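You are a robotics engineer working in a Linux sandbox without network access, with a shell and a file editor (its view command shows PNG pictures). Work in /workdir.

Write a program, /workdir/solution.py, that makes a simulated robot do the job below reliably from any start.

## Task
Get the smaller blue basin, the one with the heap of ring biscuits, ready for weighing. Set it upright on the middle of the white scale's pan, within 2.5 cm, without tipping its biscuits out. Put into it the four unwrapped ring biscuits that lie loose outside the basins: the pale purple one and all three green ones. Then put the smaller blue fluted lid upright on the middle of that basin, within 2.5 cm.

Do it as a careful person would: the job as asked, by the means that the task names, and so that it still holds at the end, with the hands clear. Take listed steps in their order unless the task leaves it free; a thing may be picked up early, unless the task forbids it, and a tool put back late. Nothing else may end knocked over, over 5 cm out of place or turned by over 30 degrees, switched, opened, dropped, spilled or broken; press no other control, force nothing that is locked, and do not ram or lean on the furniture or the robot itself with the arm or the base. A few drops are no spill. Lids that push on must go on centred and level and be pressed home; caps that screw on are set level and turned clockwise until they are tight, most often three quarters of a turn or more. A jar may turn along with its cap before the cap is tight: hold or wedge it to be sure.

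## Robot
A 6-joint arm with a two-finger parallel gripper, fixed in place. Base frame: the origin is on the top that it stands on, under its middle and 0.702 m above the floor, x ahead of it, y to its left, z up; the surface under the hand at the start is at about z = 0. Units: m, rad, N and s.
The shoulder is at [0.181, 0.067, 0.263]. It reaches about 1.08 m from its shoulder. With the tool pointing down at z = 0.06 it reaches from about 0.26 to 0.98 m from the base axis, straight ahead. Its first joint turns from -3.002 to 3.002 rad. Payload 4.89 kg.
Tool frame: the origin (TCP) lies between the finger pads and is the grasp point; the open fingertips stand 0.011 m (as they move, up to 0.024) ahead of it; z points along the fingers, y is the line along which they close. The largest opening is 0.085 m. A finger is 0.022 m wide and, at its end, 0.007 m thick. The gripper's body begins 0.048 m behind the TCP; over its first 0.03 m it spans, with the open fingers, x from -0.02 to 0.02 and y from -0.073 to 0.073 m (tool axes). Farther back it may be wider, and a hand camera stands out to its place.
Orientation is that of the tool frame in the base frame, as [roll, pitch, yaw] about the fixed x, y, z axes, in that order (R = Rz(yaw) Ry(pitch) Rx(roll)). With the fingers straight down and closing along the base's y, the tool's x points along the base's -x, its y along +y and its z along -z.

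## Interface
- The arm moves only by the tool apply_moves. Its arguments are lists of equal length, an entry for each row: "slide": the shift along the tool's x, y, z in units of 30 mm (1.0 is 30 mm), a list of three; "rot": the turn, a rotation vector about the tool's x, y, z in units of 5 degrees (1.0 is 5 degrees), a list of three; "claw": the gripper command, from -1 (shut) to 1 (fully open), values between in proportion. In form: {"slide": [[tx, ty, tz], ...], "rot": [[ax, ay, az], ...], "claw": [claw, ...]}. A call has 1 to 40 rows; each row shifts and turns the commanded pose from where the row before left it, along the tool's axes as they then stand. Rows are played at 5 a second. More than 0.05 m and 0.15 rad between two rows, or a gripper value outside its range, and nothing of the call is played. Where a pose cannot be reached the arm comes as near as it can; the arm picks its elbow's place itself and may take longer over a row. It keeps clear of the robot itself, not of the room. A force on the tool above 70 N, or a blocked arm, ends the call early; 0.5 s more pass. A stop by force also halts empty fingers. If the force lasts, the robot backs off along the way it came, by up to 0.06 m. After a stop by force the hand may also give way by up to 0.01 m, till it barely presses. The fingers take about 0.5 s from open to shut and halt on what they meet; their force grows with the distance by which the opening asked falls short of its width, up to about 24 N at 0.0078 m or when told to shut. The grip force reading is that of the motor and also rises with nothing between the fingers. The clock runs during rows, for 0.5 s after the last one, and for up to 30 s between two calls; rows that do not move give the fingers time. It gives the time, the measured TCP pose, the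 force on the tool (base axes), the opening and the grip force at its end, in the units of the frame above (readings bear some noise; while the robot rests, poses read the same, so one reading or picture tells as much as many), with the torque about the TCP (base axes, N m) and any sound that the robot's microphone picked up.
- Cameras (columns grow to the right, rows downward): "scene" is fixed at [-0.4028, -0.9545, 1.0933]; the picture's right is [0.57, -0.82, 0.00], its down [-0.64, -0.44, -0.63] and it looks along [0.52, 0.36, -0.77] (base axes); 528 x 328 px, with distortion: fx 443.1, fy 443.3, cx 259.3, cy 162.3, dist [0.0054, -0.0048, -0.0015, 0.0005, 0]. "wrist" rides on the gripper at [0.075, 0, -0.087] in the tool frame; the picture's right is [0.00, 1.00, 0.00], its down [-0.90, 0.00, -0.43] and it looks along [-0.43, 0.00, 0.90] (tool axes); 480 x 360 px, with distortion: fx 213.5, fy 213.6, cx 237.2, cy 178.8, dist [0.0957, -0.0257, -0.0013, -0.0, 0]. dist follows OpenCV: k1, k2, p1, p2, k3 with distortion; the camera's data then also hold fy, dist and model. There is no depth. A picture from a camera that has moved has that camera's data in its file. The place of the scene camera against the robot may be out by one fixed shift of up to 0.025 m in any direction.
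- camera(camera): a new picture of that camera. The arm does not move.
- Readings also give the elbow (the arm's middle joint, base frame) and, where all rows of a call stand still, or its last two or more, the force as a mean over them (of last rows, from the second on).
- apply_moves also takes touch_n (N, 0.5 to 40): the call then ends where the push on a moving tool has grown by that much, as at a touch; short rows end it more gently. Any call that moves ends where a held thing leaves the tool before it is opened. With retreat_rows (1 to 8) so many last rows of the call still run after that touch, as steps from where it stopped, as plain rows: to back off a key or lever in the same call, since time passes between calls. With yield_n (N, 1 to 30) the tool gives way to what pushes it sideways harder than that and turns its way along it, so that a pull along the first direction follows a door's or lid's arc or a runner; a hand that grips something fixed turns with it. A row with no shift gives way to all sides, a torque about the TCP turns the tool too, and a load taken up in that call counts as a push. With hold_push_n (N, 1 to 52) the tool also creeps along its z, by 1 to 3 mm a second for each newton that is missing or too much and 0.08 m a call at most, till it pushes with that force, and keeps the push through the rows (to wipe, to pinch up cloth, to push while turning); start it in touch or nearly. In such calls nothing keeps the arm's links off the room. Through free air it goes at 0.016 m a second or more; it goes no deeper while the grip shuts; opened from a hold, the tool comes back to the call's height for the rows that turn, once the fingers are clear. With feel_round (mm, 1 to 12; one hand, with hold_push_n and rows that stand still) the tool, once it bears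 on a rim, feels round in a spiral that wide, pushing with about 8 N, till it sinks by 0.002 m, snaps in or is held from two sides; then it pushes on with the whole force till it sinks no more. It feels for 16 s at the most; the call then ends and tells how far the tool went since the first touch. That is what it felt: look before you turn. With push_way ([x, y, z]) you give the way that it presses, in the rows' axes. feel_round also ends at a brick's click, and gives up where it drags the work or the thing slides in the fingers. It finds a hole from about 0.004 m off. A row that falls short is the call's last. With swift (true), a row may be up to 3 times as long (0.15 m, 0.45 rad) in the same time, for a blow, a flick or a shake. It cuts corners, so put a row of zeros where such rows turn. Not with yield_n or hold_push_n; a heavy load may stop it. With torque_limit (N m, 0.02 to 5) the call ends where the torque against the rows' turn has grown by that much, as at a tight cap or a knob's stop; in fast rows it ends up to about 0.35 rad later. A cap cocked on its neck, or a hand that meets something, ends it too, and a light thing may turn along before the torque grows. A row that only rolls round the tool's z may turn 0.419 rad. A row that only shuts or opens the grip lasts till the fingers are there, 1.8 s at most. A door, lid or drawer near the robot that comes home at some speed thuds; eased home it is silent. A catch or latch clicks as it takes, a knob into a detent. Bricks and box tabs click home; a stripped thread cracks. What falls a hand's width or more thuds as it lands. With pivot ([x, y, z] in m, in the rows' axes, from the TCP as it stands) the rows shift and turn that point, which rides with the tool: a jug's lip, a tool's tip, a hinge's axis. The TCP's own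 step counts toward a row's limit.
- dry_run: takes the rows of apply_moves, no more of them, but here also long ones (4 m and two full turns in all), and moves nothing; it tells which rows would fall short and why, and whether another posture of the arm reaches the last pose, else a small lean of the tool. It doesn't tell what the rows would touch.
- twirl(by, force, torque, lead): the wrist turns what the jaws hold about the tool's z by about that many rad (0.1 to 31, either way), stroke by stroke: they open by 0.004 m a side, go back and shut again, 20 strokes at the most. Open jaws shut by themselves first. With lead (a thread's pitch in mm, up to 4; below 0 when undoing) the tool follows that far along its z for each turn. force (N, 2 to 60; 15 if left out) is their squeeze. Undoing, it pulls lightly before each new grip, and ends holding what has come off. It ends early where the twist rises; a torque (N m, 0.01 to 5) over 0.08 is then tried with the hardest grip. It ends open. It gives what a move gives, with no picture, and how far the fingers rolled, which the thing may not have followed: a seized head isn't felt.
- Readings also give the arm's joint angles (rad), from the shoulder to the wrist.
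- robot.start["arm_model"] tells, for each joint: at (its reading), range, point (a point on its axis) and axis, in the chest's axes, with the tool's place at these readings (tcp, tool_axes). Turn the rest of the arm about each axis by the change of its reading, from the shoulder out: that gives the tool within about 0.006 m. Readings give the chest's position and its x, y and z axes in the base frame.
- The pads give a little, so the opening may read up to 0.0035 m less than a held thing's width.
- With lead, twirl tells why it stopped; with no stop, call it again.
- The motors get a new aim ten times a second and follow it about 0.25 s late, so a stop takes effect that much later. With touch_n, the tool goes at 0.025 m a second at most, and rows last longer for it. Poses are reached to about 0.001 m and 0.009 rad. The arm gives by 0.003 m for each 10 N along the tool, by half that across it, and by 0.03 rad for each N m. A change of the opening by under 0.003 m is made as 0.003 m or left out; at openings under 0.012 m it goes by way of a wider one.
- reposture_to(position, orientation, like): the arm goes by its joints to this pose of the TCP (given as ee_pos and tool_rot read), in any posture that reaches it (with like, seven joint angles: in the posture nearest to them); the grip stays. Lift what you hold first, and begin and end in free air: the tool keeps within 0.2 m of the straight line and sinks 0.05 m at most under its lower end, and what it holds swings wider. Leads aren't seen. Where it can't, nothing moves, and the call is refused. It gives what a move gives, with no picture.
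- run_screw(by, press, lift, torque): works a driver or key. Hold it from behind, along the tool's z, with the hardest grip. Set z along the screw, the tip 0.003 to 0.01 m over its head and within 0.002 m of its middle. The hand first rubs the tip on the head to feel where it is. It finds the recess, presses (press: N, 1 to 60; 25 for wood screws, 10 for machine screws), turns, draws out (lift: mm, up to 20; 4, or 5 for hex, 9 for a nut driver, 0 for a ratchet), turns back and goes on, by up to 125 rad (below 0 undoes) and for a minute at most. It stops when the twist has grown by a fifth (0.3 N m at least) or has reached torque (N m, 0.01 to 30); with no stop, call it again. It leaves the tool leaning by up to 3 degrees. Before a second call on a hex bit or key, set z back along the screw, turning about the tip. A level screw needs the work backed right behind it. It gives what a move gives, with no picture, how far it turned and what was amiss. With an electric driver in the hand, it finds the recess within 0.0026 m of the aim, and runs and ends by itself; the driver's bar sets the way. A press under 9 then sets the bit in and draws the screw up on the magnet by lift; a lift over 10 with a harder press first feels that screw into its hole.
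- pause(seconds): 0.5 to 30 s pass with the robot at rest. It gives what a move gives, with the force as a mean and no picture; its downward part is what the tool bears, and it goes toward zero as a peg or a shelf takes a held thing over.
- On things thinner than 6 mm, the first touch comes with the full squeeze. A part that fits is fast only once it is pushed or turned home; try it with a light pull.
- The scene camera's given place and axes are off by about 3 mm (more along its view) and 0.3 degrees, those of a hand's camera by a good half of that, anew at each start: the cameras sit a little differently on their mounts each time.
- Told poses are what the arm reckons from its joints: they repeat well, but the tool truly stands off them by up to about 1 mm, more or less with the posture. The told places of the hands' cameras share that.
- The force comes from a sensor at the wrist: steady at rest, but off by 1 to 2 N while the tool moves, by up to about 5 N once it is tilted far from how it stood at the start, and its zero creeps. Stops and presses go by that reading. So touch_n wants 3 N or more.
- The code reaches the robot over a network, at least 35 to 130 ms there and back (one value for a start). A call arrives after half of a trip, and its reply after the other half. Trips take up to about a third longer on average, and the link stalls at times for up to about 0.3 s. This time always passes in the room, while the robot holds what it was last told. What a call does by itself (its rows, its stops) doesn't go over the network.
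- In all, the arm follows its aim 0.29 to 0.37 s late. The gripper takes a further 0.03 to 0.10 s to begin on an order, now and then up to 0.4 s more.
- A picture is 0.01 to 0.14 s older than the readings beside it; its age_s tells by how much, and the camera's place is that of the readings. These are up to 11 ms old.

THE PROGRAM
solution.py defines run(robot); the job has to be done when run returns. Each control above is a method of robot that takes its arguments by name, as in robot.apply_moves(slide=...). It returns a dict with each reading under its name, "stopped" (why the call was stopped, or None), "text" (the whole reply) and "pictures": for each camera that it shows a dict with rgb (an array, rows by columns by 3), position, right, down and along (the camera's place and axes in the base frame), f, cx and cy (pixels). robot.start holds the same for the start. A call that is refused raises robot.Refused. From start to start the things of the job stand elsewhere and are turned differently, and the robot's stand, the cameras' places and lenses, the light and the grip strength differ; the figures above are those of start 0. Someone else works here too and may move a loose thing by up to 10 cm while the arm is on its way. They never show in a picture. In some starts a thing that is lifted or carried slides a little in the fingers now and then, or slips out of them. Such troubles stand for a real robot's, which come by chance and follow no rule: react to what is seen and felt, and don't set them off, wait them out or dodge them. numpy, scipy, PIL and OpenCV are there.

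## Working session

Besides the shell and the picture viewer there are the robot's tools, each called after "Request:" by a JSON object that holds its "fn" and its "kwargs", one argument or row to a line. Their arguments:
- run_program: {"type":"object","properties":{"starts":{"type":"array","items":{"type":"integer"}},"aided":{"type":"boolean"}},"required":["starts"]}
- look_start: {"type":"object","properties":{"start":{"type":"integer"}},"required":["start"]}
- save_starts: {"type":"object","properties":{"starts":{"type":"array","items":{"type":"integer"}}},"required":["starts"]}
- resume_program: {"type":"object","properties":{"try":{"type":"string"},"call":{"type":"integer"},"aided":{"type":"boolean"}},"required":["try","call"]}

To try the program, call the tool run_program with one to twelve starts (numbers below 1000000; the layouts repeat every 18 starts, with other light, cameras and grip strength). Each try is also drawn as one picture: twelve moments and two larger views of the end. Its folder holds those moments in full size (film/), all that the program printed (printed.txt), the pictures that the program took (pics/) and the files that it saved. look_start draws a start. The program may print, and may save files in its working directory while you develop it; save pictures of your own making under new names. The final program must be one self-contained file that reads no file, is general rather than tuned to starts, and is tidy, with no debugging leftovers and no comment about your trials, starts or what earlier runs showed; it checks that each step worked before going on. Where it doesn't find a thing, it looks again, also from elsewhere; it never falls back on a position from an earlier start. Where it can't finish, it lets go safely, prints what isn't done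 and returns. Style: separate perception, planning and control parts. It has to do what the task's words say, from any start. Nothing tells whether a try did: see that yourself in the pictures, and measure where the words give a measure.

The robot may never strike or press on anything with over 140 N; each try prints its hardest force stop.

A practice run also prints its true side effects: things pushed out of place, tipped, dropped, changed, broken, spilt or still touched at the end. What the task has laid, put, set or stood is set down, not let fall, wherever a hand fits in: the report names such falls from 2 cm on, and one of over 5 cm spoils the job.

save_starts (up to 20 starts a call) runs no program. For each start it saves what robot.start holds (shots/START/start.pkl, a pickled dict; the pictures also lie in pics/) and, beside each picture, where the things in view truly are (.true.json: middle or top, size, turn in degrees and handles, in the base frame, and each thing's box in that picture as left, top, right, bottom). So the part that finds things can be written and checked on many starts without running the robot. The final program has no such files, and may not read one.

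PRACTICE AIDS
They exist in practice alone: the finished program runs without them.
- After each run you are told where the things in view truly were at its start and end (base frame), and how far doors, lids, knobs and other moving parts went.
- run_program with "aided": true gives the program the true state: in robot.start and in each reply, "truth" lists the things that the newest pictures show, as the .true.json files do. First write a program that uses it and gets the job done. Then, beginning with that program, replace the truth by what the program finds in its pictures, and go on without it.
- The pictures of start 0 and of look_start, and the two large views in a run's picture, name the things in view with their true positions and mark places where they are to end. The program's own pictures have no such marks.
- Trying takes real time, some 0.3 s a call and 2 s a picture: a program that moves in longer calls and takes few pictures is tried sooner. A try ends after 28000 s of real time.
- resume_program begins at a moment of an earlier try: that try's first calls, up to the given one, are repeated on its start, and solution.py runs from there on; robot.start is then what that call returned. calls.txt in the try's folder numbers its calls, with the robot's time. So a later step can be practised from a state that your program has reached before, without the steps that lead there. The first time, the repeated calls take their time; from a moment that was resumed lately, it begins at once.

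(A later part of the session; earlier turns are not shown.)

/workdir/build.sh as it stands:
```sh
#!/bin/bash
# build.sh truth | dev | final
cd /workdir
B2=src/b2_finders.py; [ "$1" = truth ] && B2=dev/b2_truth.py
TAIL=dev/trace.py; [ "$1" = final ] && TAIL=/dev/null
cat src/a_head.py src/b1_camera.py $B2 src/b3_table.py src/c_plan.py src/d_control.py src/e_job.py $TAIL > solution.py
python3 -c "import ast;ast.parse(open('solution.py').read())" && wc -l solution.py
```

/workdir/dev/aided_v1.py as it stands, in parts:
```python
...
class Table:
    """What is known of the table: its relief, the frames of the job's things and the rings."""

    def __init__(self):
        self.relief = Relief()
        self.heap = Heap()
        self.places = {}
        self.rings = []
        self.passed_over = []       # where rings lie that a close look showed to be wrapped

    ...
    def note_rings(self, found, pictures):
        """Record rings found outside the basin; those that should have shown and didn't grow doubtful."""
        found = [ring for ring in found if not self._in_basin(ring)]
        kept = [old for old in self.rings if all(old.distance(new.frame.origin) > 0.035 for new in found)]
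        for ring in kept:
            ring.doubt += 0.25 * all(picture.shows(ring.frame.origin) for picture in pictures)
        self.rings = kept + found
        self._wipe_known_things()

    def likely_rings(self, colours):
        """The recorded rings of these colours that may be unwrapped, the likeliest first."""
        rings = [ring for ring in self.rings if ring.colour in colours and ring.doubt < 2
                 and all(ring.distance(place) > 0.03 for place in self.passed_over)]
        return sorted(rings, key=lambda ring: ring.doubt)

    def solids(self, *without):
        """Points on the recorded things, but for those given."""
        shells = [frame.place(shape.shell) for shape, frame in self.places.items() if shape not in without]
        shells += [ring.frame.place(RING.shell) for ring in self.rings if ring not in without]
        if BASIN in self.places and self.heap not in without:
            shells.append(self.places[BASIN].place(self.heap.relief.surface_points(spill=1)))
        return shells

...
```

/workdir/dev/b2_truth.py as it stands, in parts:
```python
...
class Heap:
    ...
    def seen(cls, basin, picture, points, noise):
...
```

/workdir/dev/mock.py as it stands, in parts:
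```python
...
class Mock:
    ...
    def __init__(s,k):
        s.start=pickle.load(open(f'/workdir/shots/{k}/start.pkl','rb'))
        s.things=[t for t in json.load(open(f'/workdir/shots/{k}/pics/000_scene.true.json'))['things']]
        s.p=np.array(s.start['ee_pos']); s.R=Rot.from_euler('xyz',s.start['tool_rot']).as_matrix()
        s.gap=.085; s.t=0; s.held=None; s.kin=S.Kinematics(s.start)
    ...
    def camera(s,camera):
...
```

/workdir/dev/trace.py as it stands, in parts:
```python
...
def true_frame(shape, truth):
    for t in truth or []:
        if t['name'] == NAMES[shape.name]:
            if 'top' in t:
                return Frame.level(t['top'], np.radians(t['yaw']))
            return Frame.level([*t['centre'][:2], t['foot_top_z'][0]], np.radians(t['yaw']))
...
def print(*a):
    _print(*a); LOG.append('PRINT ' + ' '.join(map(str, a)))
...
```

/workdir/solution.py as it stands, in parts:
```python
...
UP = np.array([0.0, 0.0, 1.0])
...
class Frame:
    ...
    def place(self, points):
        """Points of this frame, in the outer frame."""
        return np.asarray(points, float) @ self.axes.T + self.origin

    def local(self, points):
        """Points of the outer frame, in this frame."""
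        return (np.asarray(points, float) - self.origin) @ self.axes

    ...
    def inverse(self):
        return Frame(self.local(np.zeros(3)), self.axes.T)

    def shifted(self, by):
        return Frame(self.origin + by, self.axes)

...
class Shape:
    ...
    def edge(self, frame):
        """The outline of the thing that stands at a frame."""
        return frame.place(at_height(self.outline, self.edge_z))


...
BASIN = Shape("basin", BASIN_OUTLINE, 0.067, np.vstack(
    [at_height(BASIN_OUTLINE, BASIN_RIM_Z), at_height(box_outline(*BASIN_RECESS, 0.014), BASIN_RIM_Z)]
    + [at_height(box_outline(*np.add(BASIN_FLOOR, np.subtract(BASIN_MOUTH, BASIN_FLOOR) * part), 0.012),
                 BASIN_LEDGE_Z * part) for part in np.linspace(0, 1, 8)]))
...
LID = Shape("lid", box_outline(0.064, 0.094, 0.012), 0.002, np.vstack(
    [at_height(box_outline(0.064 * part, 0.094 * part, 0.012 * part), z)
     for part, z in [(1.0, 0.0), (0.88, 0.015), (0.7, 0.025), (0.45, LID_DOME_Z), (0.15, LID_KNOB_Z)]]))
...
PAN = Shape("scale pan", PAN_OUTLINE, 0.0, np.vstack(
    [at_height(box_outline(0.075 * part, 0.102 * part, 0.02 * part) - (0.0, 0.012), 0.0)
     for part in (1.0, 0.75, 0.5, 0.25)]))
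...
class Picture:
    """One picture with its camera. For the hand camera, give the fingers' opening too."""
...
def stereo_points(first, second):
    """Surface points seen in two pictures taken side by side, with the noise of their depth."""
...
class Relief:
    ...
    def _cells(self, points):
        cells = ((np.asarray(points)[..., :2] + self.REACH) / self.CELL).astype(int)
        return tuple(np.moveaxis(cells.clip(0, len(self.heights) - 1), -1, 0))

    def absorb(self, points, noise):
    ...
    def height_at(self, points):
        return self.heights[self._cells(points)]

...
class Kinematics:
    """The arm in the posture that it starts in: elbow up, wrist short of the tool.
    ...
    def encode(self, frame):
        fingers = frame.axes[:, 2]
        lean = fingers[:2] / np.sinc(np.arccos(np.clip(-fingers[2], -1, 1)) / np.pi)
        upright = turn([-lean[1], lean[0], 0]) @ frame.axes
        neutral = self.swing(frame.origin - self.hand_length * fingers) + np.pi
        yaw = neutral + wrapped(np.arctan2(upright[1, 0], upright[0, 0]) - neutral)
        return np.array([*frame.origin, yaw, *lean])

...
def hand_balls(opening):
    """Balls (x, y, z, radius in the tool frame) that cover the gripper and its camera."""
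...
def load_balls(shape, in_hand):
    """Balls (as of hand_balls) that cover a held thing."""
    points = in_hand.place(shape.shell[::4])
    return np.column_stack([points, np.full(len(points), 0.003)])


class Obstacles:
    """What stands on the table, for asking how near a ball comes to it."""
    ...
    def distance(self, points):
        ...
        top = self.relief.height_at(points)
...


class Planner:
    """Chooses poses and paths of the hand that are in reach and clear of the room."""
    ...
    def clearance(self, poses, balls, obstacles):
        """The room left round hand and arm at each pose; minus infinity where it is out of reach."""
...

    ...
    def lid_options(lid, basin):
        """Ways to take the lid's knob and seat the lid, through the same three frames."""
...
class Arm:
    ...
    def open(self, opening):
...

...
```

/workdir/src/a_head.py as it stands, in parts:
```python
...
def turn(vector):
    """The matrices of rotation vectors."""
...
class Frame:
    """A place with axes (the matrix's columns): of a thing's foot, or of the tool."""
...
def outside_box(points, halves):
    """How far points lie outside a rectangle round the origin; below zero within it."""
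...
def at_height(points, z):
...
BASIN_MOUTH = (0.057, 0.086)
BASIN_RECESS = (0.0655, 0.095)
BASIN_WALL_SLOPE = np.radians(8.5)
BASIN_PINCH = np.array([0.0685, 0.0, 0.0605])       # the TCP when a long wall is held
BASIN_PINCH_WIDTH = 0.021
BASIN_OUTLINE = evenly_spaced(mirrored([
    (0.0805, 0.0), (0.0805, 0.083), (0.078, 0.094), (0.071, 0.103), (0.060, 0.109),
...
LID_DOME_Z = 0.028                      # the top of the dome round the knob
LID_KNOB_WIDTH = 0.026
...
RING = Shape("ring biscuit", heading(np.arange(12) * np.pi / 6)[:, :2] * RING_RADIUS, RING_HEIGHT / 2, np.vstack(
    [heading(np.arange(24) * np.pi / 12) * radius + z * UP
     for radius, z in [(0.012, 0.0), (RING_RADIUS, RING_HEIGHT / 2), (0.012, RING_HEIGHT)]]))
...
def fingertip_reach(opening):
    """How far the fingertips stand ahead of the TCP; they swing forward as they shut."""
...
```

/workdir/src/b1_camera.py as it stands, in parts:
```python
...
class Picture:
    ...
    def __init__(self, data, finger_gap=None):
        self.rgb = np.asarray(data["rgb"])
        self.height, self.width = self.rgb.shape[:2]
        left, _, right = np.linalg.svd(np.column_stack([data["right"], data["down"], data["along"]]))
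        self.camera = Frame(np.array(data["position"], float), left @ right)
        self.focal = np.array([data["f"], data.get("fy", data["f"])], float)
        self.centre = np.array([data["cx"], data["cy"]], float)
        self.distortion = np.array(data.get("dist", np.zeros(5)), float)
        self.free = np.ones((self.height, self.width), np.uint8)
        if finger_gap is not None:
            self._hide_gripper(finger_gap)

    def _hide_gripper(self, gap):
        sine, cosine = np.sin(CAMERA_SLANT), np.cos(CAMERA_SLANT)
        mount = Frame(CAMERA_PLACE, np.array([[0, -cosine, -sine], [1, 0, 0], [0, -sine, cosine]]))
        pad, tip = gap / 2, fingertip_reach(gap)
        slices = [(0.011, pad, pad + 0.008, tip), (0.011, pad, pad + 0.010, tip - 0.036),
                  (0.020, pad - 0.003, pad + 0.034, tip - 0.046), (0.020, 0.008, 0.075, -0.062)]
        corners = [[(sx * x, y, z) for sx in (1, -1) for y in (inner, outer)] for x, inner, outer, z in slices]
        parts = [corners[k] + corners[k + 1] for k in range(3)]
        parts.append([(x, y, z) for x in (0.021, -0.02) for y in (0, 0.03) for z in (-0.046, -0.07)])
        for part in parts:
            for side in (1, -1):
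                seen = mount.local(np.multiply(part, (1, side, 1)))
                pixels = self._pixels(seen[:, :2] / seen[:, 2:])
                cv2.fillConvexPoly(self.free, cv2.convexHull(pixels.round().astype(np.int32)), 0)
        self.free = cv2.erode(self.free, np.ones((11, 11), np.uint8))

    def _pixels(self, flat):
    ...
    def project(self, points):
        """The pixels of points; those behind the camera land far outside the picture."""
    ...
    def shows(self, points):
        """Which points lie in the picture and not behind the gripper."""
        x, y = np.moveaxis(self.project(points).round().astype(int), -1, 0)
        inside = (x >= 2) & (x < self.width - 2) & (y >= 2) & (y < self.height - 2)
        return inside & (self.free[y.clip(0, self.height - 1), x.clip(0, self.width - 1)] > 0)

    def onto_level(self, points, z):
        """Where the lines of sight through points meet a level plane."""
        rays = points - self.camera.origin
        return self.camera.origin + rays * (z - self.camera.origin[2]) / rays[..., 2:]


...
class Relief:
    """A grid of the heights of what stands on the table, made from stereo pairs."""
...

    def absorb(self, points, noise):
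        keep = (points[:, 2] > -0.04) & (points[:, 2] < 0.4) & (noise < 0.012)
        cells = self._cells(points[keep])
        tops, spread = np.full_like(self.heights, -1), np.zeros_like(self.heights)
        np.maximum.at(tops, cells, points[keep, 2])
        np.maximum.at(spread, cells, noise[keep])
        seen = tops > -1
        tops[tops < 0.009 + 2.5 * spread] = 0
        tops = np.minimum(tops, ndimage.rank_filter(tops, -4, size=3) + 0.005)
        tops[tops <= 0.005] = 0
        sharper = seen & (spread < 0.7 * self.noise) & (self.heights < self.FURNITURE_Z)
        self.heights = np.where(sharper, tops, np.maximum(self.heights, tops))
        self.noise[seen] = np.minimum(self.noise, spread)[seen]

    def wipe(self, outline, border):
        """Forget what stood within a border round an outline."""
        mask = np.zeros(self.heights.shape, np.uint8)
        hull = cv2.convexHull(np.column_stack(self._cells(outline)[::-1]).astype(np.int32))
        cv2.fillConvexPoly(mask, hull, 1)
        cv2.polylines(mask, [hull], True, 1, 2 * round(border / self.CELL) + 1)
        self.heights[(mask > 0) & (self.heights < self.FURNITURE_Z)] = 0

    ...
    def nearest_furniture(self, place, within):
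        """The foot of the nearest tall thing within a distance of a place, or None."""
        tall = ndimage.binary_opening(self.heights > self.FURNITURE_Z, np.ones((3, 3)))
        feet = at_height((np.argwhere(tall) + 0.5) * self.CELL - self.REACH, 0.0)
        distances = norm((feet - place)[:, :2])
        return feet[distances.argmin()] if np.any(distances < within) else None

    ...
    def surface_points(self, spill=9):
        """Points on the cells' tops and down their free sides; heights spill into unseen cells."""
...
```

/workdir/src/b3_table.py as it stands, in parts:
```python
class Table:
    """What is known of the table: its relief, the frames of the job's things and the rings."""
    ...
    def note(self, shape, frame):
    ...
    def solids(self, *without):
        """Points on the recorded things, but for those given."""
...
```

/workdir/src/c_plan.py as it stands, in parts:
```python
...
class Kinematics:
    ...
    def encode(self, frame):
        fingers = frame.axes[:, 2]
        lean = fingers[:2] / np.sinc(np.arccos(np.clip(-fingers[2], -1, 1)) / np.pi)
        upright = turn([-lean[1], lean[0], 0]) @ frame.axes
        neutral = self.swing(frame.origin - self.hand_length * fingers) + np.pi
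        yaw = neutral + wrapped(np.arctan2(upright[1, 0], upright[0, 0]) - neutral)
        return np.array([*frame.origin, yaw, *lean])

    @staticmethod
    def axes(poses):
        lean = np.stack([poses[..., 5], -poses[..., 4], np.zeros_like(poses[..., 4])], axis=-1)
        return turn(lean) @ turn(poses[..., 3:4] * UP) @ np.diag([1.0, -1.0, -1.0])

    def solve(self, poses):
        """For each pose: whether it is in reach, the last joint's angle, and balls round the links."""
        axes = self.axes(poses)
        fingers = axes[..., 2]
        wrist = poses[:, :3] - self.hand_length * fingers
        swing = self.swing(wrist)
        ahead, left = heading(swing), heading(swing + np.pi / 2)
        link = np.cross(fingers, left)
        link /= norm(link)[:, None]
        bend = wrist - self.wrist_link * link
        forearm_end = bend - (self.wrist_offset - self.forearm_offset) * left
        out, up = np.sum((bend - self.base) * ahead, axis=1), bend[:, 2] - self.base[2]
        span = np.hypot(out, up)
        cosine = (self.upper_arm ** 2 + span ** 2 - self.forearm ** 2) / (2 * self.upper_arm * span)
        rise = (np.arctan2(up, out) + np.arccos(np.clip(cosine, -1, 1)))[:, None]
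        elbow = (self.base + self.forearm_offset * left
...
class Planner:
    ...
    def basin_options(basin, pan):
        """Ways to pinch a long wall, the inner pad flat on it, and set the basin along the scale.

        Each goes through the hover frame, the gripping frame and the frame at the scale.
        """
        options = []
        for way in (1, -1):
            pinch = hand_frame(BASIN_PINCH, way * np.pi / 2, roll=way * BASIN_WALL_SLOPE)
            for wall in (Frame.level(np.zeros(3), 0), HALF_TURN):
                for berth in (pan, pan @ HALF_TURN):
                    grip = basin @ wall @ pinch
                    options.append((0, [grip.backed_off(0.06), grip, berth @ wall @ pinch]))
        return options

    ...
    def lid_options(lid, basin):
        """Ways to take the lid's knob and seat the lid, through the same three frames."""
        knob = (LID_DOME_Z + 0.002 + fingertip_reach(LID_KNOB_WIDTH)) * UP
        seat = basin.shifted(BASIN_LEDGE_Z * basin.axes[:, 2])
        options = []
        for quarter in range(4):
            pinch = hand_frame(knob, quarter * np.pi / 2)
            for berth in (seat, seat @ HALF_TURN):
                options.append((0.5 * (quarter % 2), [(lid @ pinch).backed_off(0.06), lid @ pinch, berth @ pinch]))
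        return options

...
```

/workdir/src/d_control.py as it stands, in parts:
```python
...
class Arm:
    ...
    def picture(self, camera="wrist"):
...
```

```bash
cd /workdir && cat runs/008_start12/log.txt | cut -c1-230 | grep -v "rings (" | sed -n '28,62p'; grep -n "PRINT" runs/008_start12/log.txt
```

```text
31 picture wrist ['_map_around', '_scan', 'picture']
32 t=27.9 _scan>go>follow rows=5 p=[0.4781, -0.7125, 0.4394] rpy=[-180.0, 18.0, 159.0] F=[-0.1, -0.2, -0.5] T=[0.03, -0.02, 0.0] gap=0.0851 sq=0.1  
33 picture wrist ['_map_around', '_scan', 'picture']
35 t=29.9 _scan>reach>follow rows=5 p=[0.5323, -0.7181, 0.4574] rpy=[180.0, 27.0, 166.0] F=[-0.4, -1.3, -0.4] T=[0.17, -0.04, 0.09] gap=0.0851 sq=0.1  
36 picture wrist ['_map_around', '_scan', 'picture']
37 t=31.6 _scan>go>follow rows=5 p=[0.5473, -0.6602, 0.4568] rpy=[-180.0, 27.0, 166.0] F=[-0.9, -1.1, -0.6] T=[0.15, -0.13, 0.09] gap=0.0851 sq=0.1  
38 picture wrist ['_map_around', '_scan', 'picture']
40 t=34.8 _scan>reach>follow rows=11 p=[0.4235, -0.4454, 0.1687] rpy=[180.0, -12.0, 158.0] F=[-0.4, 0.0, 0.4] T=[-0.02, -0.08, 0.0] gap=0.0851 sq=0.0  
41 picture wrist ['find', '_scan', 'picture']
42 t=36.4 _scan>go>follow rows=4 p=[0.4377, -0.4073, 0.169] rpy=[180.0, -12.0, 158.0] F=[-0.2, -0.2, 0.2] T=[0.01, -0.05, -0.02] gap=0.0851 sq=0.0  
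43 picture wrist ['find', '_scan', 'picture']
   locate basin (0.0s): [ 0.379 -0.406  0.   ] yaw 135.0 tilt 0.0 err [0. 0. 0.] dyaw 0.0
44 t=37.9 _run_code>_set_basin_on_scale>open rows=2 p=[0.4377, -0.4072, 0.1688] rpy=[-180.0, -13.0, 158.0] F=[-0.3, 0.1, 0.2] T=[-0.04, -0.06, 0.0] gap=0.0425 sq=0.0  
46 t=42.7 _set_basin_on_scale>reach>follow rows=20 p=[0.3241, -0.3513, 0.1194] rpy=[171.0, 0.0, 45.0] F=[0.7, 0.0, -0.6] T=[0.0, 0.09, -0.02] gap=0.0425 sq=0.0  
47 picture wrist ['_take', 'glance', 'picture']
   locate basin (0.0s): [ 0.379 -0.406  0.   ] yaw 135.0 tilt 0.0 err [0. 0. 0.] dyaw 0.0
48 t=44.2 _take>go>follow rows=4 p=[0.3275, -0.3547, 0.0903] rpy=[171.0, 0.0, 45.0] F=[-0.3, -0.5, -0.6] T=[0.06, -0.05, 0.02] gap=0.0425 sq=0.0  
49 t=46.5 _set_basin_on_scale>_take>feel_toward rows=8 p=[0.3304, -0.3572, 0.0607] rpy=[171.0, 0.0, 45.0] F=[-0.3, -0.2, -0.2] T=[0.02, -0.05, 0.02] gap=0.0425 sq=0.0  
50 t=47.8 _set_basin_on_scale>_take>grip_firmly rows=2 p=[0.3304, -0.3572, 0.0607] rpy=[171.0, 0.0, 45.0] F=[-0.1, -0.6, -0.4] T=[-0.05, -0.12, 0.01] gap=0.0211 sq=24.6  
51 t=49.4 _set_basin_on_scale>go>follow rows=5 p=[0.331, -0.3574, 0.0885] rpy=[172.0, 0.0, 45.0] F=[-0.4, 0.1, -1.7] T=[0.03, 0.0, 0.0] gap=0.0211 sq=24.8  
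53 t=56.8 _set_basin_on_scale>reach>follow rows=28 p=[0.0947, -0.8196, 0.1332] rpy=[171.0, 1.0, 106.0] F=[0.5, -0.1, 3.5] T=[0.24, -0.42, 0.12] gap=0.0185 sq=22.4  
54 t=58.3 _set_down>go>follow rows=4 p=[0.0944, -0.8186, 0.1171] rpy=[172.0, 0.0, 106.0] F=[-0.6, -1.1, 3.6] T=[0.13, -0.41, 0.0] gap=0.0207 sq=20.0  
55 t=61.4 _set_basin_on_scale>_set_down>feel_toward rows=11 p=[0.0931, -0.8188, 0.0935] rpy=[172.0, -1.0, 106.0] F=[-1.1, -1.0, 0.1] T=[0.16, -0.13, 0.03] gap=0.0211 sq=17.3 stopped in row 11: the force on the tool changed by as m
56 t=62.6 _set_basin_on_scale>_set_down>open rows=2 p=[0.0934, -0.8188, 0.0935] rpy=[172.0, -1.0, 106.0] F=[-0.7, -1.1, -0.2] T=[0.15, -0.1, 0.02] gap=0.0422 sq=0.1  
57 t=64.3 _set_down>go>follow rows=5 p=[0.0861, -0.8216, 0.1528] rpy=[172.0, -1.0, 106.0] F=[-0.2, -1.0, -0.3] T=[0.14, -0.03, 0.0] gap=0.0422 sq=0.1  
59 t=66.2 _scan>reach>follow rows=5 p=[0.1411, -0.8252, 0.2122] rpy=[-180.0, -3.0, 97.0] F=[-0.2, -0.6, -0.4] T=[0.06, -0.02, 0.0] gap=0.0422 sq=0.1  
60 picture wrist ['find', '_scan', 'picture']
61 t=67.7 _scan>go>follow rows=4 p=[0.1817, -0.8203, 0.2122] rpy=[-180.0, -2.0, 97.0] F=[-0.2, -0.7, 0.1] T=[0.09, -0.03, -0.01] gap=0.0422 sq=0.0  
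62 picture wrist ['find', '_scan', 'picture']
   locate basin (0.0s): [ 0.154 -0.802  0.042] yaw -164.0 tilt 0.0 err [0. 0. 0.] dyaw 0.0
64 t=71.7 _scan>reach>follow rows=15 p=[0.5453, -0.4149, 0.1694] rpy=[180.0, -13.0, 85.0] F=[-0.6, -1.6, 0.3] T=[0.2, -0.1, 0.01] gap=0.0422 sq=0.2  
65 picture wrist ['_check_ring', '_scan', 'picture']
66 t=73.2 _scan>go>follow rows=4 p=[0.5885, -0.42, 0.1694] rpy=[180.0, -13.0, 85.0] F=[-0.8, -1.0, 0.3] T=[0.12, -0.13, -0.01] gap=0.0422 sq=0.1  
67 picture wrist ['_check_ring', '_scan', 'picture']
68 t=74.7 _add_ring>_take_ring>open rows=2 p=[0.5885, -0.42, 0.1693] rpy=[180.0, -13.0, 85.0] F=[-0.7, -1.2, 0.5] T=[0.13, -0.12, -0.01] gap=0.0559 sq=0.1  
177:PRINT Looking again, as there is no clear way for the arm.
186:PRINT Looking again, as there is no clear way for the arm.
195:PRINT Looking again, as there is no clear way for the arm.
204:PRINT Looking again, as there is no clear way for the arm.
213:PRINT Looking again, as there is no clear way for the arm.
222:PRINT Looking again, as there is no clear way for the arm.
231:PRINT Looking again, as there is no clear way for the arm.
236:PRINT Stopped, as a step failed too often. Not done: put the lid on the basin.
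```

```bash
cd /workdir && ./build.sh truth && cat > dev/replay_lid.py <<'EOF'
import sys, glob, pickle, numpy as np, cv2
sys.path.insert(0,'/workdir')
import solution as S
from solution import *
def load(f):
    d=pickle.load(open(f,'rb')); p=Picture(d['picture'], d['gap'] if d['camera']=='wrist' else None); p.truth=d['truth']; p.who=d['who']; p.d=d; return p
run_dir,k,upto=sys.argv[1],int(sys.argv[2]),int(sys.argv[3])
start=pickle.load(open(f'shots/{k}/start.pkl','rb'))
kin=Kinematics(start); pl=Planner(kin); T=Table()
files=[f for f in sorted(glob.glob(run_dir+'/p*.pkl')) if int(f[-7:-4])<=upto]
ps=[load(f) for f in files]; i=0
while i<len(ps):
    p=ps[i]
    if p.who[1]=='_scan':
        pair=ps[i:i+2]; i+=2
        pts,noise=stereo_points(*pair); T.absorb(pts,noise)
        for sh in (PAN,BASIN,LID):
            f=true_frame(sh,pair[1].truth)
            if f and (sh not in T.places or (sh is BASIN and p.who[0]=='find')):
                T.note(sh,f)
                if sh is BASIN: T.heap=Heap.seen(f,pair[0],pts,noise)
    else:
        i+=1
        if p.d['camera']=='scene':
            for sh in (PAN,BASIN,LID): T.note(sh,true_frame(sh,p.truth))
lid,basin=T.places[LID],T.places[BASIN]
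print(lid.origin,basin.origin)
ob=Obstacles(T.relief,T.solids(LID))
for cost,frames in pl.lid_options(lid,basin):
    poses=np.array([kin.encode(f) for f in frames]); balls=hand_balls(0.046)
    inh=frames[1].inverse()@lid
    over=frames[2].shifted(0.028*UP)
    lb=load_balls(LID,inh); P=over.place(lb[:,:3]); d=ob.distance(P)
    print(np.round(pl.clearance(poses,balls,ob),4), np.round(pl.clearance(kin.encode(over)[None],np.vstack([balls,lb]),ob),4), np.round(P[d.argmin()],3), np.round(basin.local(P[d.argmin()]),3), T.relief.height_at(P[d.argmin()]))
H=T.relief.heights; c=T.relief._cells(basin.origin); sub=H[c[0]-70:c[0]+70,c[1]-70:c[1]+70]
im=cv2.applyColorMap((sub/0.2*255).clip(0,255).astype(np.uint8),cv2.COLORMAP_TURBO); im=cv2.resize(im,None,fx=6,fy=6,interpolation=0)
for sh,f in T.places.items():
    for q in sh.edge(f):
        cv2.circle(im,(int(((q[1]+1.3)/.005-c[1]+70)*6),int(((q[0]+1.3)/.005-c[0]+70)*6)),1,(255,255,255),-1)
cv2.imwrite(f'/tmp/relief{k}.png',im)
EOF
python3 dev/replay_lid.py runs/008_start17 17 204; grep -n "picture" runs/008_start12/log.txt | sed -n '38,48p'; python3 dev/replay_lid.py runs/008_start12 12 172; python3 -c "
import cv2,numpy as np
cv2.imwrite('/tmp/m.png',np.hstack([cv2.imread('/tmp/relief17.png'),cv2.imread('/tmp/relief12.png')]))"
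```

```text
1249 solution.py
[ 0.371 -0.766  0.006] [ 0.194 -0.836  0.043]
[0.0648 0.0428 0.0241] [-0.0063] [ 0.136 -0.839  0.147] [ 0.056 -0.013  0.104] 0.1642142650099427
[0.0648 0.0428 0.0241] [0.0033] [ 0.133 -0.827  0.147] [ 0.056 -0.026  0.104] 0.0
[0.08   0.0356   -inf] [-inf] [ 0.136 -0.839  0.147] [ 0.056 -0.013  0.104] 0.1642142650099427
[0.08   0.0356 0.0133] [0.0033] [ 0.133 -0.827  0.147] [ 0.056 -0.026  0.104] 0.0
[0.0648 0.0428 0.0241] [-0.0063] [ 0.136 -0.839  0.147] [ 0.056 -0.013  0.104] 0.1642142650099427
[0.0648 0.0428 0.0241] [0.0033] [ 0.133 -0.827  0.147] [ 0.056 -0.026  0.104] 0.0
[0.08   0.0608 0.0133] [-0.0063] [ 0.136 -0.839  0.147] [ 0.056 -0.013  0.104] 0.1642142650099427
[0.08   0.0608   -inf] [-inf] [ 0.133 -0.827  0.147] [ 0.056 -0.026  0.104] 0.0
143:141 picture wrist ['find', '_scan', 'picture']
146:144 picture wrist ['_check_ring', '_scan', 'picture']
148:146 picture wrist ['_check_ring', '_scan', 'picture']
152:150 picture wrist ['_take_ring', 'glance_at_ring', 'picture']
160:158 picture wrist ['_lay_ring_in_basin', 'glance', 'picture']
167:165 picture wrist ['find', '_scan', 'picture']
169:167 picture wrist ['find', '_scan', 'picture']
172:170 picture wrist ['find', '_scan', 'picture']
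174:172 picture wrist ['find', '_scan', 'picture']
181:178 picture wrist ['find', '_scan', 'picture']
183:180 picture wrist ['find', '_scan', 'picture']
[ 0.335 -0.73   0.006] [ 0.154 -0.802  0.043]
[ 0.0686  0.047  -0.0084] [-0.01] [ 0.119 -0.783  0.16 ] [ 0.029 -0.028  0.117] 0.0
[ 0.0686  0.047  -0.0084] [-0.01] [ 0.118 -0.781  0.16 ] [ 0.029 -0.031  0.117] 0.0
[ 0.084   0.0385 -0.0006] [0.0014] [ 0.119 -0.783  0.16 ] [ 0.029 -0.028  0.117] 0.0
[ 0.084   0.0385 -0.0006] [0.0024] [ 0.118 -0.781  0.16 ] [ 0.029 -0.031  0.117] 0.0
[ 0.0686  0.047  -0.0084] [-0.01] [ 0.119 -0.783  0.16 ] [ 0.029 -0.028  0.117] 0.0
[ 0.0686  0.047  -0.0084] [-0.01] [ 0.118 -0.781  0.16 ] [ 0.029 -0.031  0.117] 0.0
[ 0.084   0.0641 -0.0006] [0.0014] [ 0.119 -0.783  0.16 ] [ 0.029 -0.028  0.117] 0.0
[ 0.084   0.0641 -0.0006] [0.0024] [ 0.118 -0.781  0.16 ] [ 0.029 -0.031  0.117] 0.0
```

View /tmp/m.png

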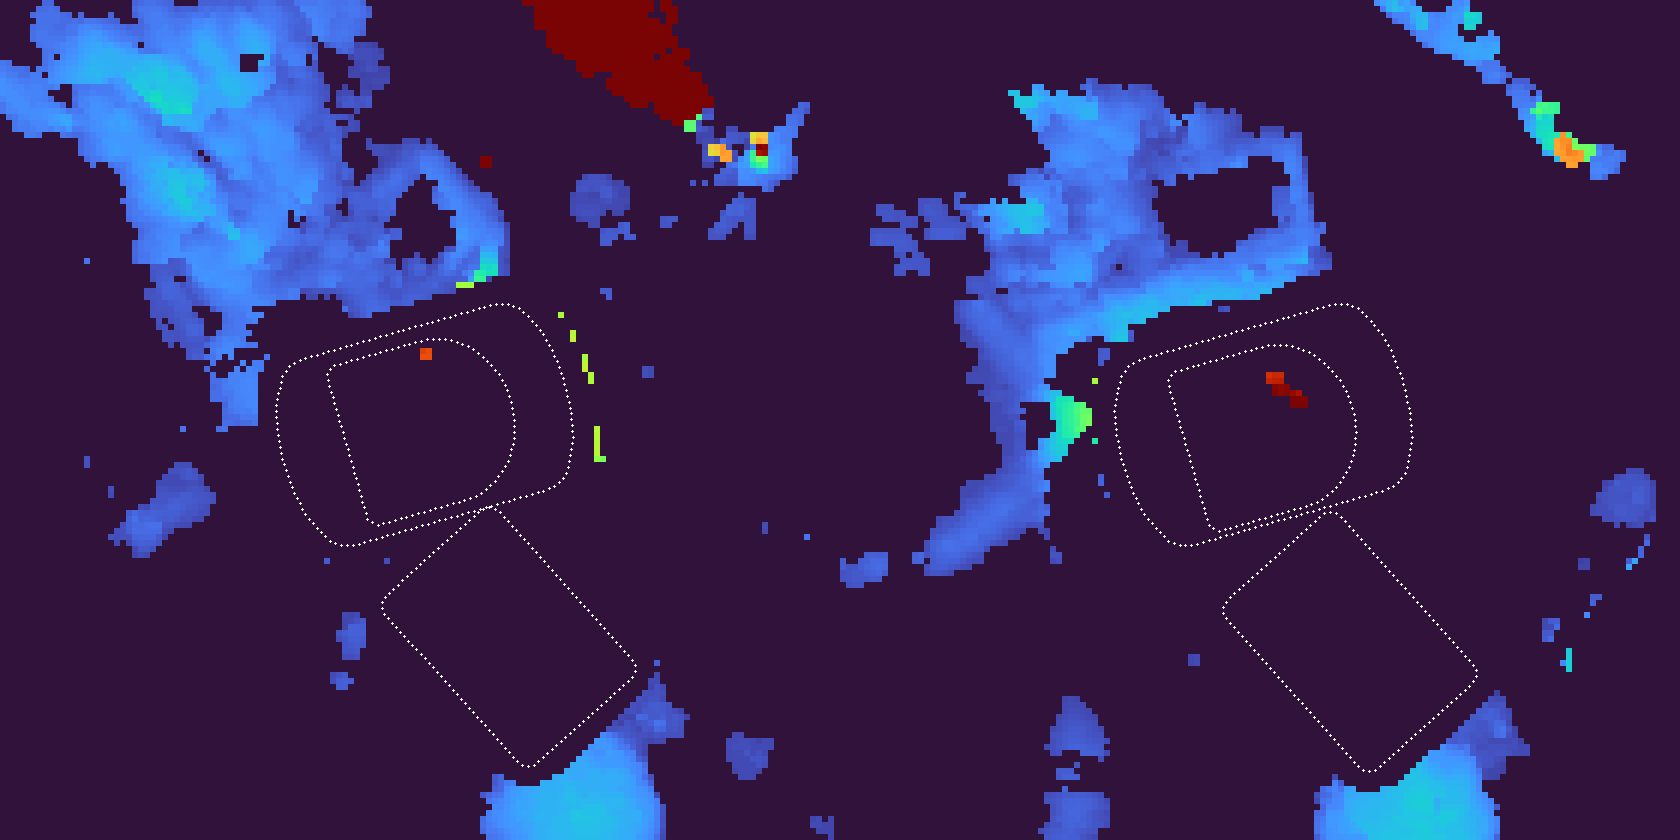

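```bash
cd /workdir && cat runs/008_start17/log.txt | cut -c1-260 | grep -v "rings (" | sed -n '36,92p'; cat runs/011_start17/printed.txt | head -50
```

```text
39 t=35.5 _run_code>_set_basin_on_scale>open rows=2 p=[0.4018, -0.4987, 0.1688] rpy=[180.0, -13.0, 99.0] F=[0.1, 0.3, 0.0] T=[-0.04, 0.01, 0.0] gap=0.0423 sq=0.1  
41 t=38.4 _set_basin_on_scale>reach>follow rows=11 p=[0.4688, -0.4972, 0.1195] rpy=[-171.0, 0.0, 45.0] F=[-0.1, 0.0, 0.1] T=[-0.03, 0.0, -0.01] gap=0.0423 sq=0.2  
42 picture wrist ['_take', 'glance', 'picture']
   locate basin (0.0s): [ 0.414 -0.442  0.   ] yaw 135.0 tilt 0.0 err [0. 0. 0.] dyaw 0.0
43 t=39.9 _take>go>follow rows=4 p=[0.4659, -0.4933, 0.0899] rpy=[-171.0, 0.0, 45.0] F=[0.9, 0.1, 0.7] T=[-0.03, 0.11, 0.0] gap=0.0423 sq=0.1  
44 t=42.2 _set_basin_on_scale>_take>feel_toward rows=8 p=[0.4622, -0.4905, 0.061] rpy=[-172.0, 0.0, 45.0] F=[0.1, 0.1, -0.1] T=[-0.03, 0.02, 0.0] gap=0.0423 sq=0.0  
45 t=43.5 _set_basin_on_scale>_take>grip_firmly rows=2 p=[0.4621, -0.4905, 0.0612] rpy=[-171.0, 0.0, 45.0] F=[-0.3, 0.2, 0.8] T=[0.07, 0.12, 0.03] gap=0.0213 sq=42.3  
46 t=45.1 _set_basin_on_scale>go>follow rows=5 p=[0.462, -0.4904, 0.0891] rpy=[-172.0, 0.0, 45.0] F=[0.0, 0.1, -2.1] T=[-0.07, -0.05, -0.01] gap=0.0213 sq=41.7  
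48 t=47.8 _set_basin_on_scale>reach>follow rows=23 p=[0.435, -0.5352, 0.1581] rpy=[-172.0, -1.0, 53.0] F=[-0.2, -0.2, -0.3] T=[0.01, -0.02, -0.01] gap=0.0 sq=29.9 stopped in row 5: the held thing left the tool; the commanded pose is now the measured one 
PRINT Looking again, as what was held slipped out of the fingers.
49 t=49.1 _run_code>_let_go>open rows=2 p=[0.4348, -0.5355, 0.158] rpy=[-172.0, -1.0, 53.0] F=[0.1, 0.2, -0.3] T=[-0.03, 0.03, 0.0] gap=0.012 sq=0.0  
50 t=50.6 _let_go>go>follow rows=4 p=[0.4402, -0.5399, 0.2078] rpy=[-172.0, -1.0, 53.0] F=[-0.5, -0.3, -0.3] T=[0.03, -0.06, -0.03] gap=0.012 sq=0.1  
52 t=52.6 _scan>reach>follow rows=6 p=[0.3749, -0.5521, 0.1688] rpy=[180.0, -12.0, 63.0] F=[0.1, 0.6, 0.7] T=[-0.12, 0.02, 0.0] gap=0.012 sq=0.1  
53 picture wrist ['find', '_scan', 'picture']
54 t=54.1 _scan>go>follow rows=4 p=[0.3375, -0.5327, 0.1686] rpy=[180.0, -12.0, 63.0] F=[0.6, -0.2, 0.2] T=[0.01, 0.06, 0.03] gap=0.012 sq=0.1  
55 picture wrist ['find', '_scan', 'picture']
   locate basin (0.0s): [ 0.43  -0.458  0.   ] yaw 132.0 tilt 0.0 err [0. 0. 0.] dyaw 0.0
56 t=55.6 _run_code>_set_basin_on_scale>open rows=2 p=[0.3375, -0.5327, 0.1686] rpy=[180.0, -12.0, 63.0] F=[0.7, -0.3, 0.1] T=[0.03, 0.08, 0.04] gap=0.042 sq=0.0  
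58 t=57.8 _set_basin_on_scale>reach>follow rows=7 p=[0.4822, -0.516, 0.1192] rpy=[-171.0, -0.0, 42.0] F=[0.2, 0.3, 0.0] T=[-0.06, 0.02, 0.0] gap=0.042 sq=0.0  
59 picture wrist ['_take', 'glance', 'picture']
   locate basin (0.0s): [ 0.43  -0.458  0.   ] yaw 132.0 tilt 0.0 err [0. 0. 0.] dyaw 0.0
60 t=59.3 _take>go>follow rows=4 p=[0.4791, -0.5122, 0.0902] rpy=[-172.0, 0.0, 42.0] F=[0.1, -0.1, 0.2] T=[-0.01, 0.01, 0.0] gap=0.042 sq=0.0  
61 t=61.6 _set_basin_on_scale>_take>feel_toward rows=8 p=[0.4757, -0.5085, 0.0602] rpy=[-172.0, -0.0, 42.0] F=[0.1, 0.0, -0.2] T=[-0.02, 0.01, 0.01] gap=0.042 sq=0.2  
62 t=63.0 _set_basin_on_scale>_take>grip_firmly rows=2 p=[0.4757, -0.5085, 0.0606] rpy=[-171.0, -0.0, 42.0] F=[-0.5, 0.9, 0.3] T=[0.03, 0.09, -0.01] gap=0.0213 sq=41.9  
63 t=64.7 _set_basin_on_scale>go>follow rows=5 p=[0.4756, -0.5087, 0.0906] rpy=[-170.0, -0.0, 42.0] F=[-1.3, 1.3, 3.1] T=[0.42, 0.27, 0.03] gap=0.0207 sq=37.3  
65 t=70.2 _set_basin_on_scale>reach>follow rows=21 p=[0.2603, -0.8162, 0.136] rpy=[-171.0, 1.0, 106.0] F=[1.5, 1.6, 6.2] T=[-0.13, 0.66, -0.13] gap=0.0216 sq=37.5  
66 t=71.8 _set_down>go>follow rows=5 p=[0.2609, -0.8173, 0.1205] rpy=[-171.0, 0.0, 106.0] F=[0.3, 3.3, 13.3] T=[-0.31, 0.8, -0.19] gap=0.024 sq=34.9  
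67 t=72.9 _set_basin_on_scale>_set_down>feel_toward rows=12 p=[0.2611, -0.8176, 0.1205] rpy=[-171.0, 1.0, 106.0] F=[0.0, 0.7, 0.7] T=[-0.19, 0.13, 0.0] gap=0.0237 sq=34.5 stopped in row 3: the force on the tool changed by as much as was asked; the commanded po
68 t=74.2 _set_basin_on_scale>_set_down>open rows=2 p=[0.2611, -0.8173, 0.12] rpy=[-171.0, 0.0, 106.0] F=[0.0, 0.3, -0.5] T=[-0.05, 0.03, -0.01] gap=0.0423 sq=0.0  
69 t=75.8 _set_down>go>follow rows=5 p=[0.2701, -0.8143, 0.1793] rpy=[-171.0, 0.0, 106.0] F=[0.0, 0.1, -0.8] T=[-0.03, 0.02, -0.02] gap=0.0423 sq=0.0  
71 t=77.6 _scan>reach>follow rows=5 p=[0.2185, -0.8577, 0.2405] rpy=[-180.0, -2.0, 99.0] F=[-0.1, 0.0, 0.0] T=[0.0, 0.0, 0.0] gap=0.0423 sq=0.1  
72 picture wrist ['find', '_scan', 'picture']
73 t=79.1 _scan>go>follow rows=4 p=[0.1783, -0.8637, 0.2408] rpy=[-180.0, -3.0, 99.0] F=[-0.1, 0.1, 0.4] T=[-0.02, -0.02, -0.01] gap=0.0423 sq=0.2  
74 picture wrist ['find', '_scan', 'picture']
   locate basin (0.0s): [ 0.195 -0.786  0.043] yaw 169.0 tilt 0.0 err [0. 0. 0.] dyaw 0.0
75 t=80.4 _run_code>_set_basin_on_scale>open rows=2 p=[0.1783, -0.8637, 0.2408] rpy=[-180.0, -3.0, 99.0] F=[0.4, 0.1, 0.2] T=[-0.02, 0.05, 0.0] gap=0.0423 sq=0.1  
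77 t=82.4 _set_basin_on_scale>reach>follow rows=6 p=[0.2715, -0.8006, 0.1628] rpy=[-172.0, 0.0, 79.0] F=[-0.2, -0.1, -0.2] T=[0.01, -0.02, -0.01] gap=0.0423 sq=0.1  
78 picture wrist ['_take', 'glance', 'picture']
   locate basin (0.0s): [ 0.195 -0.786  0.043] yaw 169.0 tilt 0.0 err [0. 0. 0.] dyaw 0.0
79 t=83.9 _take>go>follow rows=4 p=[0.2671, -0.8009, 0.1333] rpy=[-172.0, -0.0, 78.0] F=[-0.4, 0.2, 0.4] T=[-0.05, -0.05, 0.0] gap=0.0423 sq=0.0  
80 t=86.2 _set_basin_on_scale>_take>feel_toward rows=8 p=[0.2619, -0.7985, 0.1034] rpy=[-172.0, -0.0, 79.0] F=[-0.3, 0.1, -0.4] T=[-0.01, -0.03, 0.0] gap=0.0423 sq=0.0  
81 t=87.6 _set_basin_on_scale>_take>grip_firmly rows=2 p=[0.262, -0.7985, 0.1036] rpy=[-171.0, -0.0, 79.0] F=[-0.6, -0.3, 0.2] T=[0.06, 0.17, 0.01] gap=0.0213 sq=41.6  
82 t=89.3 _set_basin_on_scale>go>follow rows=5 p=[0.2615, -0.7989, 0.1311] rpy=[-172.0, -0.0, 79.0] F=[-0.2, 0.3, -2.2] T=[-0.06, -0.09, 0.0] gap=0.0213 sq=42.0  
84 t=91.7 _set_basin_on_scale>reach>follow rows=8 p=[0.2615, -0.8165, 0.1316] rpy=[-171.0, -0.0, 106.0] F=[-0.4, 0.2, -1.3] T=[0.0, -0.14, 0.0] gap=0.0213 sq=41.8  
85 t=93.1 _set_down>go>follow rows=4 p=[0.2609, -0.8178, 0.1181] rpy=[-171.0, -0.0, 106.0] F=[-0.5, 0.2, -1.5] T=[0.0, -0.15, 0.0] gap=0.0213 sq=42.2  
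86 t=95.4 _set_basin_on_scale>_set_down>feel_toward rows=11 p=[0.2604, -0.8171, 0.104] rpy=[-171.0, -0.0, 106.0] F=[0.1, 0.0, -1.4] T=[0.0, 0.01, -0.02] gap=0.0213 sq=42.0 stopped in row 8: the force on the tool changed by as much as was asked; the commanded p
87 t=96.6 _set_basin_on_scale>_set_down>open rows=2 p=[0.2603, -0.8171, 0.104] rpy=[-171.0, 0.0, 106.0] F=[0.1, 0.2, -0.5] T=[-0.03, 0.03, 0.0] gap=0.042 sq=0.1  
88 t=98.3 _set_down>go>follow rows=5 p=[0.269, -0.8146, 0.1632] rpy=[-171.0, 0.0, 106.0] F=[-0.1, -0.1, -1.0] T=[0.01, 0.02, -0.02] gap=0.042 sq=0.1  
90 t=100.1 _scan>reach>follow rows=5 p=[0.2181, -0.8552, 0.2245] rpy=[-180.0, -2.0, 99.0] F=[-0.2, 0.0, -0.2] T=[-0.01, -0.04, 0.0] gap=0.042 sq=0.1  
91 picture wrist ['find', '_scan', 'picture']
92 t=101.6 _scan>go>follow rows=4 p=[0.1763, -0.8626, 0.2234] rpy=[-180.0, -2.0, 99.0] F=[-0.2, 0.0, -0.1] T=[-0.01, -0.03, -0.01] gap=0.042 sq=0.0  
93 picture wrist ['find', '_scan', 'picture']
   locate basin (0.0s): [ 0.194 -0.836  0.043] yaw -164.0 tilt 0.0 err [0. 0. 0.] dyaw 0.0
95 t=105.2 _scan>reach>follow rows=13 p=[0.5199, -0.5605, 0.1704] rpy=[180.0, -12.0, 103.0] F=[0.1, 0.2, 0.3] T=[-0.07, 0.01, 0.0] gap=0.042 sq=0.1  
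96 picture wrist ['_check_ring', '_scan', 'picture']
97 t=106.8 _scan>go>follow rows=4 p=[0.5585, -0.5512, 0.1693] rpy=[180.0, -12.0, 103.0] F=[-0.3, 0.3, -0.2] T=[-0.06, -0.03, -0.01] gap=0.042 sq=0.1  
98 picture wrist ['_check_ring', '_scan', 'picture']
    move 3 rel [-1.  1. 34.] tilt 1 dyaw 0 
(35, 0.027, 0.0627, 0.0542) squeeze 41.9 gaps [0.0153, 0.0153, 0.0153, 0.0153, 0.0153] [0.8, 0.6, -0.5]
    move 3 rel [-3.  1. 37.] tilt 3 dyaw 0 
(35, 0.031, 0.0604, 0.0509) squeeze 41.9 gaps [0.0156, 0.0156, 0.0156, 0.0156, 0.0156] [0.8, 0.6, -0.4]
    move 3 rel [ 0.  1. 34.] tilt 1 dyaw 0 
(35, 0.023, 0.065, 0.0575) squeeze 41.2 gaps [0.0147, 0.0147, 0.0147, 0.0147, 0.0147] [0.9, 1.0, -0.4]
    move 3 rel [-1.  0. 34.] tilt 0 dyaw 0 
(30, 0.034, 0.0603, 0.0484) squeeze 41.7 gaps [0.0159, 0.0159, 0.0159, 0.0159, 0.0159] [0.4, 0.6, 0.2]
    move 3 rel [-4.  1. 46.] tilt 9 dyaw 0 
(30, 0.038, 0.0583, 0.0449) squeeze 35.7 gaps [0.0189, 0.0189, 0.0189, 0.0189, 0.0189] [0.9, 0.7, -0.3]
    move 1 rel [  5.  -4. -13.] tilt 24 dyaw 0 
    move 2 rel [-0.  3. -3.] tilt 17 dyaw -1 
    move 3 rel [  6.  -6. -18.] tilt 25 dyaw 0 
(25, 0.038, 0.0602, 0.0448) squeeze 41.5 gaps [0.0192, 0.0192, 0.012, 0.0135, 0.012] [0.5, 0.5, 0.0]
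    move 3 rel [-2.  1. 36.] tilt 2 dyaw 0 
(40, 0.0215, 0.0651, 0.0584) squeeze 42.2 gaps [0.0147, 0.0147, 0.0147, 0.0147, 0.0147] [1.2, 0.8, -0.6]
    move 3 rel [-0.  2. 35.] tilt 1 dyaw 0 
(44, 0.0145, 0.0693, 0.0633) squeeze 42.0 gaps [0.0132, 0.0132, 0.0132, 0.0132, 0.0132] [1.1, 0.7, -1.1]
    move 3 rel [-5.  3. 34.] tilt 3 dyaw 0 
(44, 0.0225, 0.0637, 0.0575) squeeze 41.4 gaps [0.0147, 0.0144, 0.0144, 0.0144, 0.0144] [1.1, 1.0, -0.6]
    move 3 rel [-1.  1. 40.] tilt 4 dyaw 0 
(50, 0.013, 0.07, 0.0637) squeeze 41.4 gaps [0.0129, 0.0129, 0.0129, 0.0129, 0.0129] [0.7, 0.8, -0.8]
```

```bash
cd /workdir && python3 - <<'EOF'
import re
def sub(path, old, new, count=1):
    s=open(path).read(); assert old in s, (path, old); open(path,'w').write(s.replace(old,new,count))
sub('src/a_head.py','''BASIN_WALL_SLOPE = np.radians(8.5)
BASIN_PINCH = np.array([0.0685, 0.0, 0.0605])       # the TCP when a long wall is held
BASIN_PINCH_WIDTH = 0.021
''','''BASIN_PINCH = np.array([0.0627, 0.0, 0.0542])       # the TCP when a long wall is held
BASIN_PINCH_LEAN = np.radians(35)                   # it brings the outer fingertip under the flange
BASIN_PINCH_WIDTH = 0.015
''')
sub('src/b1_camera.py','''    def onto_level(self, points, z):''','''    def silhouette(self, points, border):
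        """The mask of what a convex body with these points covers, widened by some pixels."""
        mask = np.zeros_like(self.free)
        ahead = points[self.camera.local(points)[:, 2] > 0.01]
        if len(ahead):
            hull = cv2.convexHull(self.project(ahead).round().astype(np.int32))
            cv2.polylines(cv2.fillConvexPoly(mask, hull, 1), [hull], True, 1, 2 * border + 1)
        return mask

    def read(self, image, points):
        """An image of this picture's size, read where points show."""
        x, y = np.moveaxis(self.project(points).round().astype(int), -1, 0)
        return image[y.clip(0, self.height - 1), x.clip(0, self.width - 1)]

    def onto_level(self, points, z):''')
sub('src/b1_camera.py','''        x, y = np.moveaxis(self.project(points).round().astype(int), -1, 0)
        inside = (x >= 2) & (x < self.width - 2) & (y >= 2) & (y < self.height - 2)
        return inside & (self.free[y.clip(0, self.height - 1), x.clip(0, self.width - 1)] > 0)
''','''        return self.read(self.free, points) > 0
''')
sub('src/b1_camera.py','''        self.free = np.ones((self.height, self.width), np.uint8)
''','''        self.free = np.pad(np.ones((self.height - 4, self.width - 4), np.uint8), 2)
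''')
sub('src/b1_camera.py','''        for part in parts:
            for side in (1, -1):
                seen = mount.local(np.multiply(part, (1, side, 1)))
                pixels = self._pixels(seen[:, :2] / seen[:, 2:])
                cv2.fillConvexPoly(self.free, cv2.convexHull(pixels.round().astype(np.int32)), 0)
        self.free = cv2.erode(self.free, np.ones((11, 11), np.uint8))
''','''        tool = self.camera @ mount.inverse()
        for part in parts:
            for side in (1, -1):
                self.hide(tool.place(np.multiply(part, (1, side, 1))), 5)

    def hide(self, points, border):
        """Leave out of account what a convex body with these points covers."""
        self.free &= 1 - self.silhouette(points, border)
''')
sub('src/b1_camera.py','''        sharper = seen & (spread < 0.7 * self.noise) & (self.heights < self.FURNITURE_Z)
''','''        sharper = seen & (spread < 0.7 * self.noise) & ~ndimage.binary_dilation(self._furniture(), iterations=3)
''')
sub('src/b1_camera.py','''    def wipe(self, outline, border):
        """Forget what stood within a border round an outline."""
''','''    def distrust(self):
        """Let the next pictures overrule those so far."""
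        self.noise *= 2

    def wipe(self, outline, border, below):
        """Forget what stood within a border round an outline and was lower than a height."""
''')
sub('src/b1_camera.py','''(self.heights < self.FURNITURE_Z)] = 0''','''(self.heights < below)] = 0''')
sub('src/b1_camera.py','''        tall = ndimage.binary_opening(self.heights > self.FURNITURE_Z, np.ones((3, 3)))
        feet = at_height((np.argwhere(tall) + 0.5)''','''        feet = at_height((np.argwhere(self._furniture()) + 0.5)''')
sub('src/b1_camera.py','''    def absorb(self, points, noise):''','''    def _furniture(self):
        return ndimage.binary_opening(self.heights > self.FURNITURE_Z, np.ones((3, 3)))

    def absorb(self, points, noise):''')
sub('src/c_plan.py','''        """Ways to pinch a long wall, the inner pad flat on it, and set the basin along the scale.

        Each goes through the hover frame, the gripping frame and the frame at the scale.
        """''','''        """Ways to pinch a long wall and set the basin along the scale.

        The outer fingertip props the wall from under the flange, so the basin cannot droop.
        Each way goes through the hover frame, the gripping frame and the frame at the scale.
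        """''')
sub('src/c_plan.py','roll=way * BASIN_WALL_SLOPE','roll=way * BASIN_PINCH_LEAN')
sub('src/c_plan.py','knob = (LID_DOME_Z + 0.002 + fingertip_reach(LID_KNOB_WIDTH)) * UP','knob = (LID_DOME_Z + fingertip_reach(LID_KNOB_WIDTH)) * UP')
sub('src/c_plan.py','''    @staticmethod
    def drop_options(''','''    @staticmethod
    def resting_options(here, taken_at):
        """Ways to set a load down between here and where it was taken, the nearer the better."""
        options = []
        for part in np.linspace(0, 1, 11):
            bend = Rotation.from_matrix(taken_at.axes @ here.axes.T).as_rotvec()
            place = taken_at.origin + (1 - part) * (here.origin - taken_at.origin) * (1, 1, 0)
            rest = Frame(place + 0.012 * UP, turn(part * bend) @ here.axes)
            options.append((3 * part, [rest.shifted(0.04 * UP), rest]))
        return options

    @staticmethod
    def drop_options(''')
EOF
cat > src/b3_table.py <<'EOF'


class Table:
    """What is known of the table: its relief, the frames of the job's things and the rings."""

    def __init__(self):
        self.relief = Relief()
        self.heap = Heap()
        self.places = {}
        self.checked = set()        # the things seen from near by, and not touched since
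        self.rings = []
        self.passed_over = []       # where rings lie that a close look showed to be wrapped

    def absorb(self, picture, points, noise):
        """Add stereo points to the relief, but none of the known things, whose gloss misleads."""
        for shape, frame in self.places.items():
            clear = picture.read(picture.silhouette(frame.place(shape.shell), 6), points) == 0
            points, noise = points[clear], noise[clear]
        self.relief.absorb(points, noise)
        self._wipe_known_things()

    def note(self, shape, frame):
        self.places[shape] = frame
        self.checked.discard(shape)
        self._wipe_known_things()

    def note_rings(self, found, pictures):
        """Record rings found outside the basin; those that should have shown and didn't grow doubtful."""
        found = [ring for ring in found if not self.in_basin(ring.frame.origin)]
        kept = [old for old in self.rings if all(old.distance(new.frame.origin) > 0.035 for new in found)]
        for ring in kept:
            ring.doubt += 0.25 * all(picture.shows(ring.frame.origin) for picture in pictures)
        self.rings = kept + found
        self._wipe_known_things()

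    def likely_rings(self, colours):
        """The recorded rings of these colours that may be unwrapped, the likeliest first."""
        rings = [ring for ring in self.rings if ring.colour in colours and ring.doubt < 2
                 and all(ring.distance(place) > 0.03 for place in self.passed_over)]
        return sorted(rings, key=lambda ring: ring.doubt)

    def solids(self, *without):
        """Points on the recorded things, but for those given."""
        shells = [frame.place(shape.shell) for shape, frame in self.places.items() if shape not in without]
        shells += [ring.frame.place(RING.shell) for ring in self.rings if ring not in without]
        if BASIN in self.places and self.heap not in without:
            shells.append(self.places[BASIN].place(self.heap.relief.surface_points(spill=1)))
        return shells

    def in_basin(self, point):
        return BASIN in self.places and outside_box(self.places[BASIN].local(point), BASIN_MOUTH) < 0

    def _wipe_known_things(self):
        for shape, frame in self.places.items():
            self.relief.wipe(shape.edge(frame), 0.01, below=np.inf)
        for ring in self.rings:
            if ring.bare:
                self.relief.wipe(RING.edge(ring.frame), 0.01, below=ring.frame.origin[2] + 0.05)
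EOF
```

```text
(no output)
```

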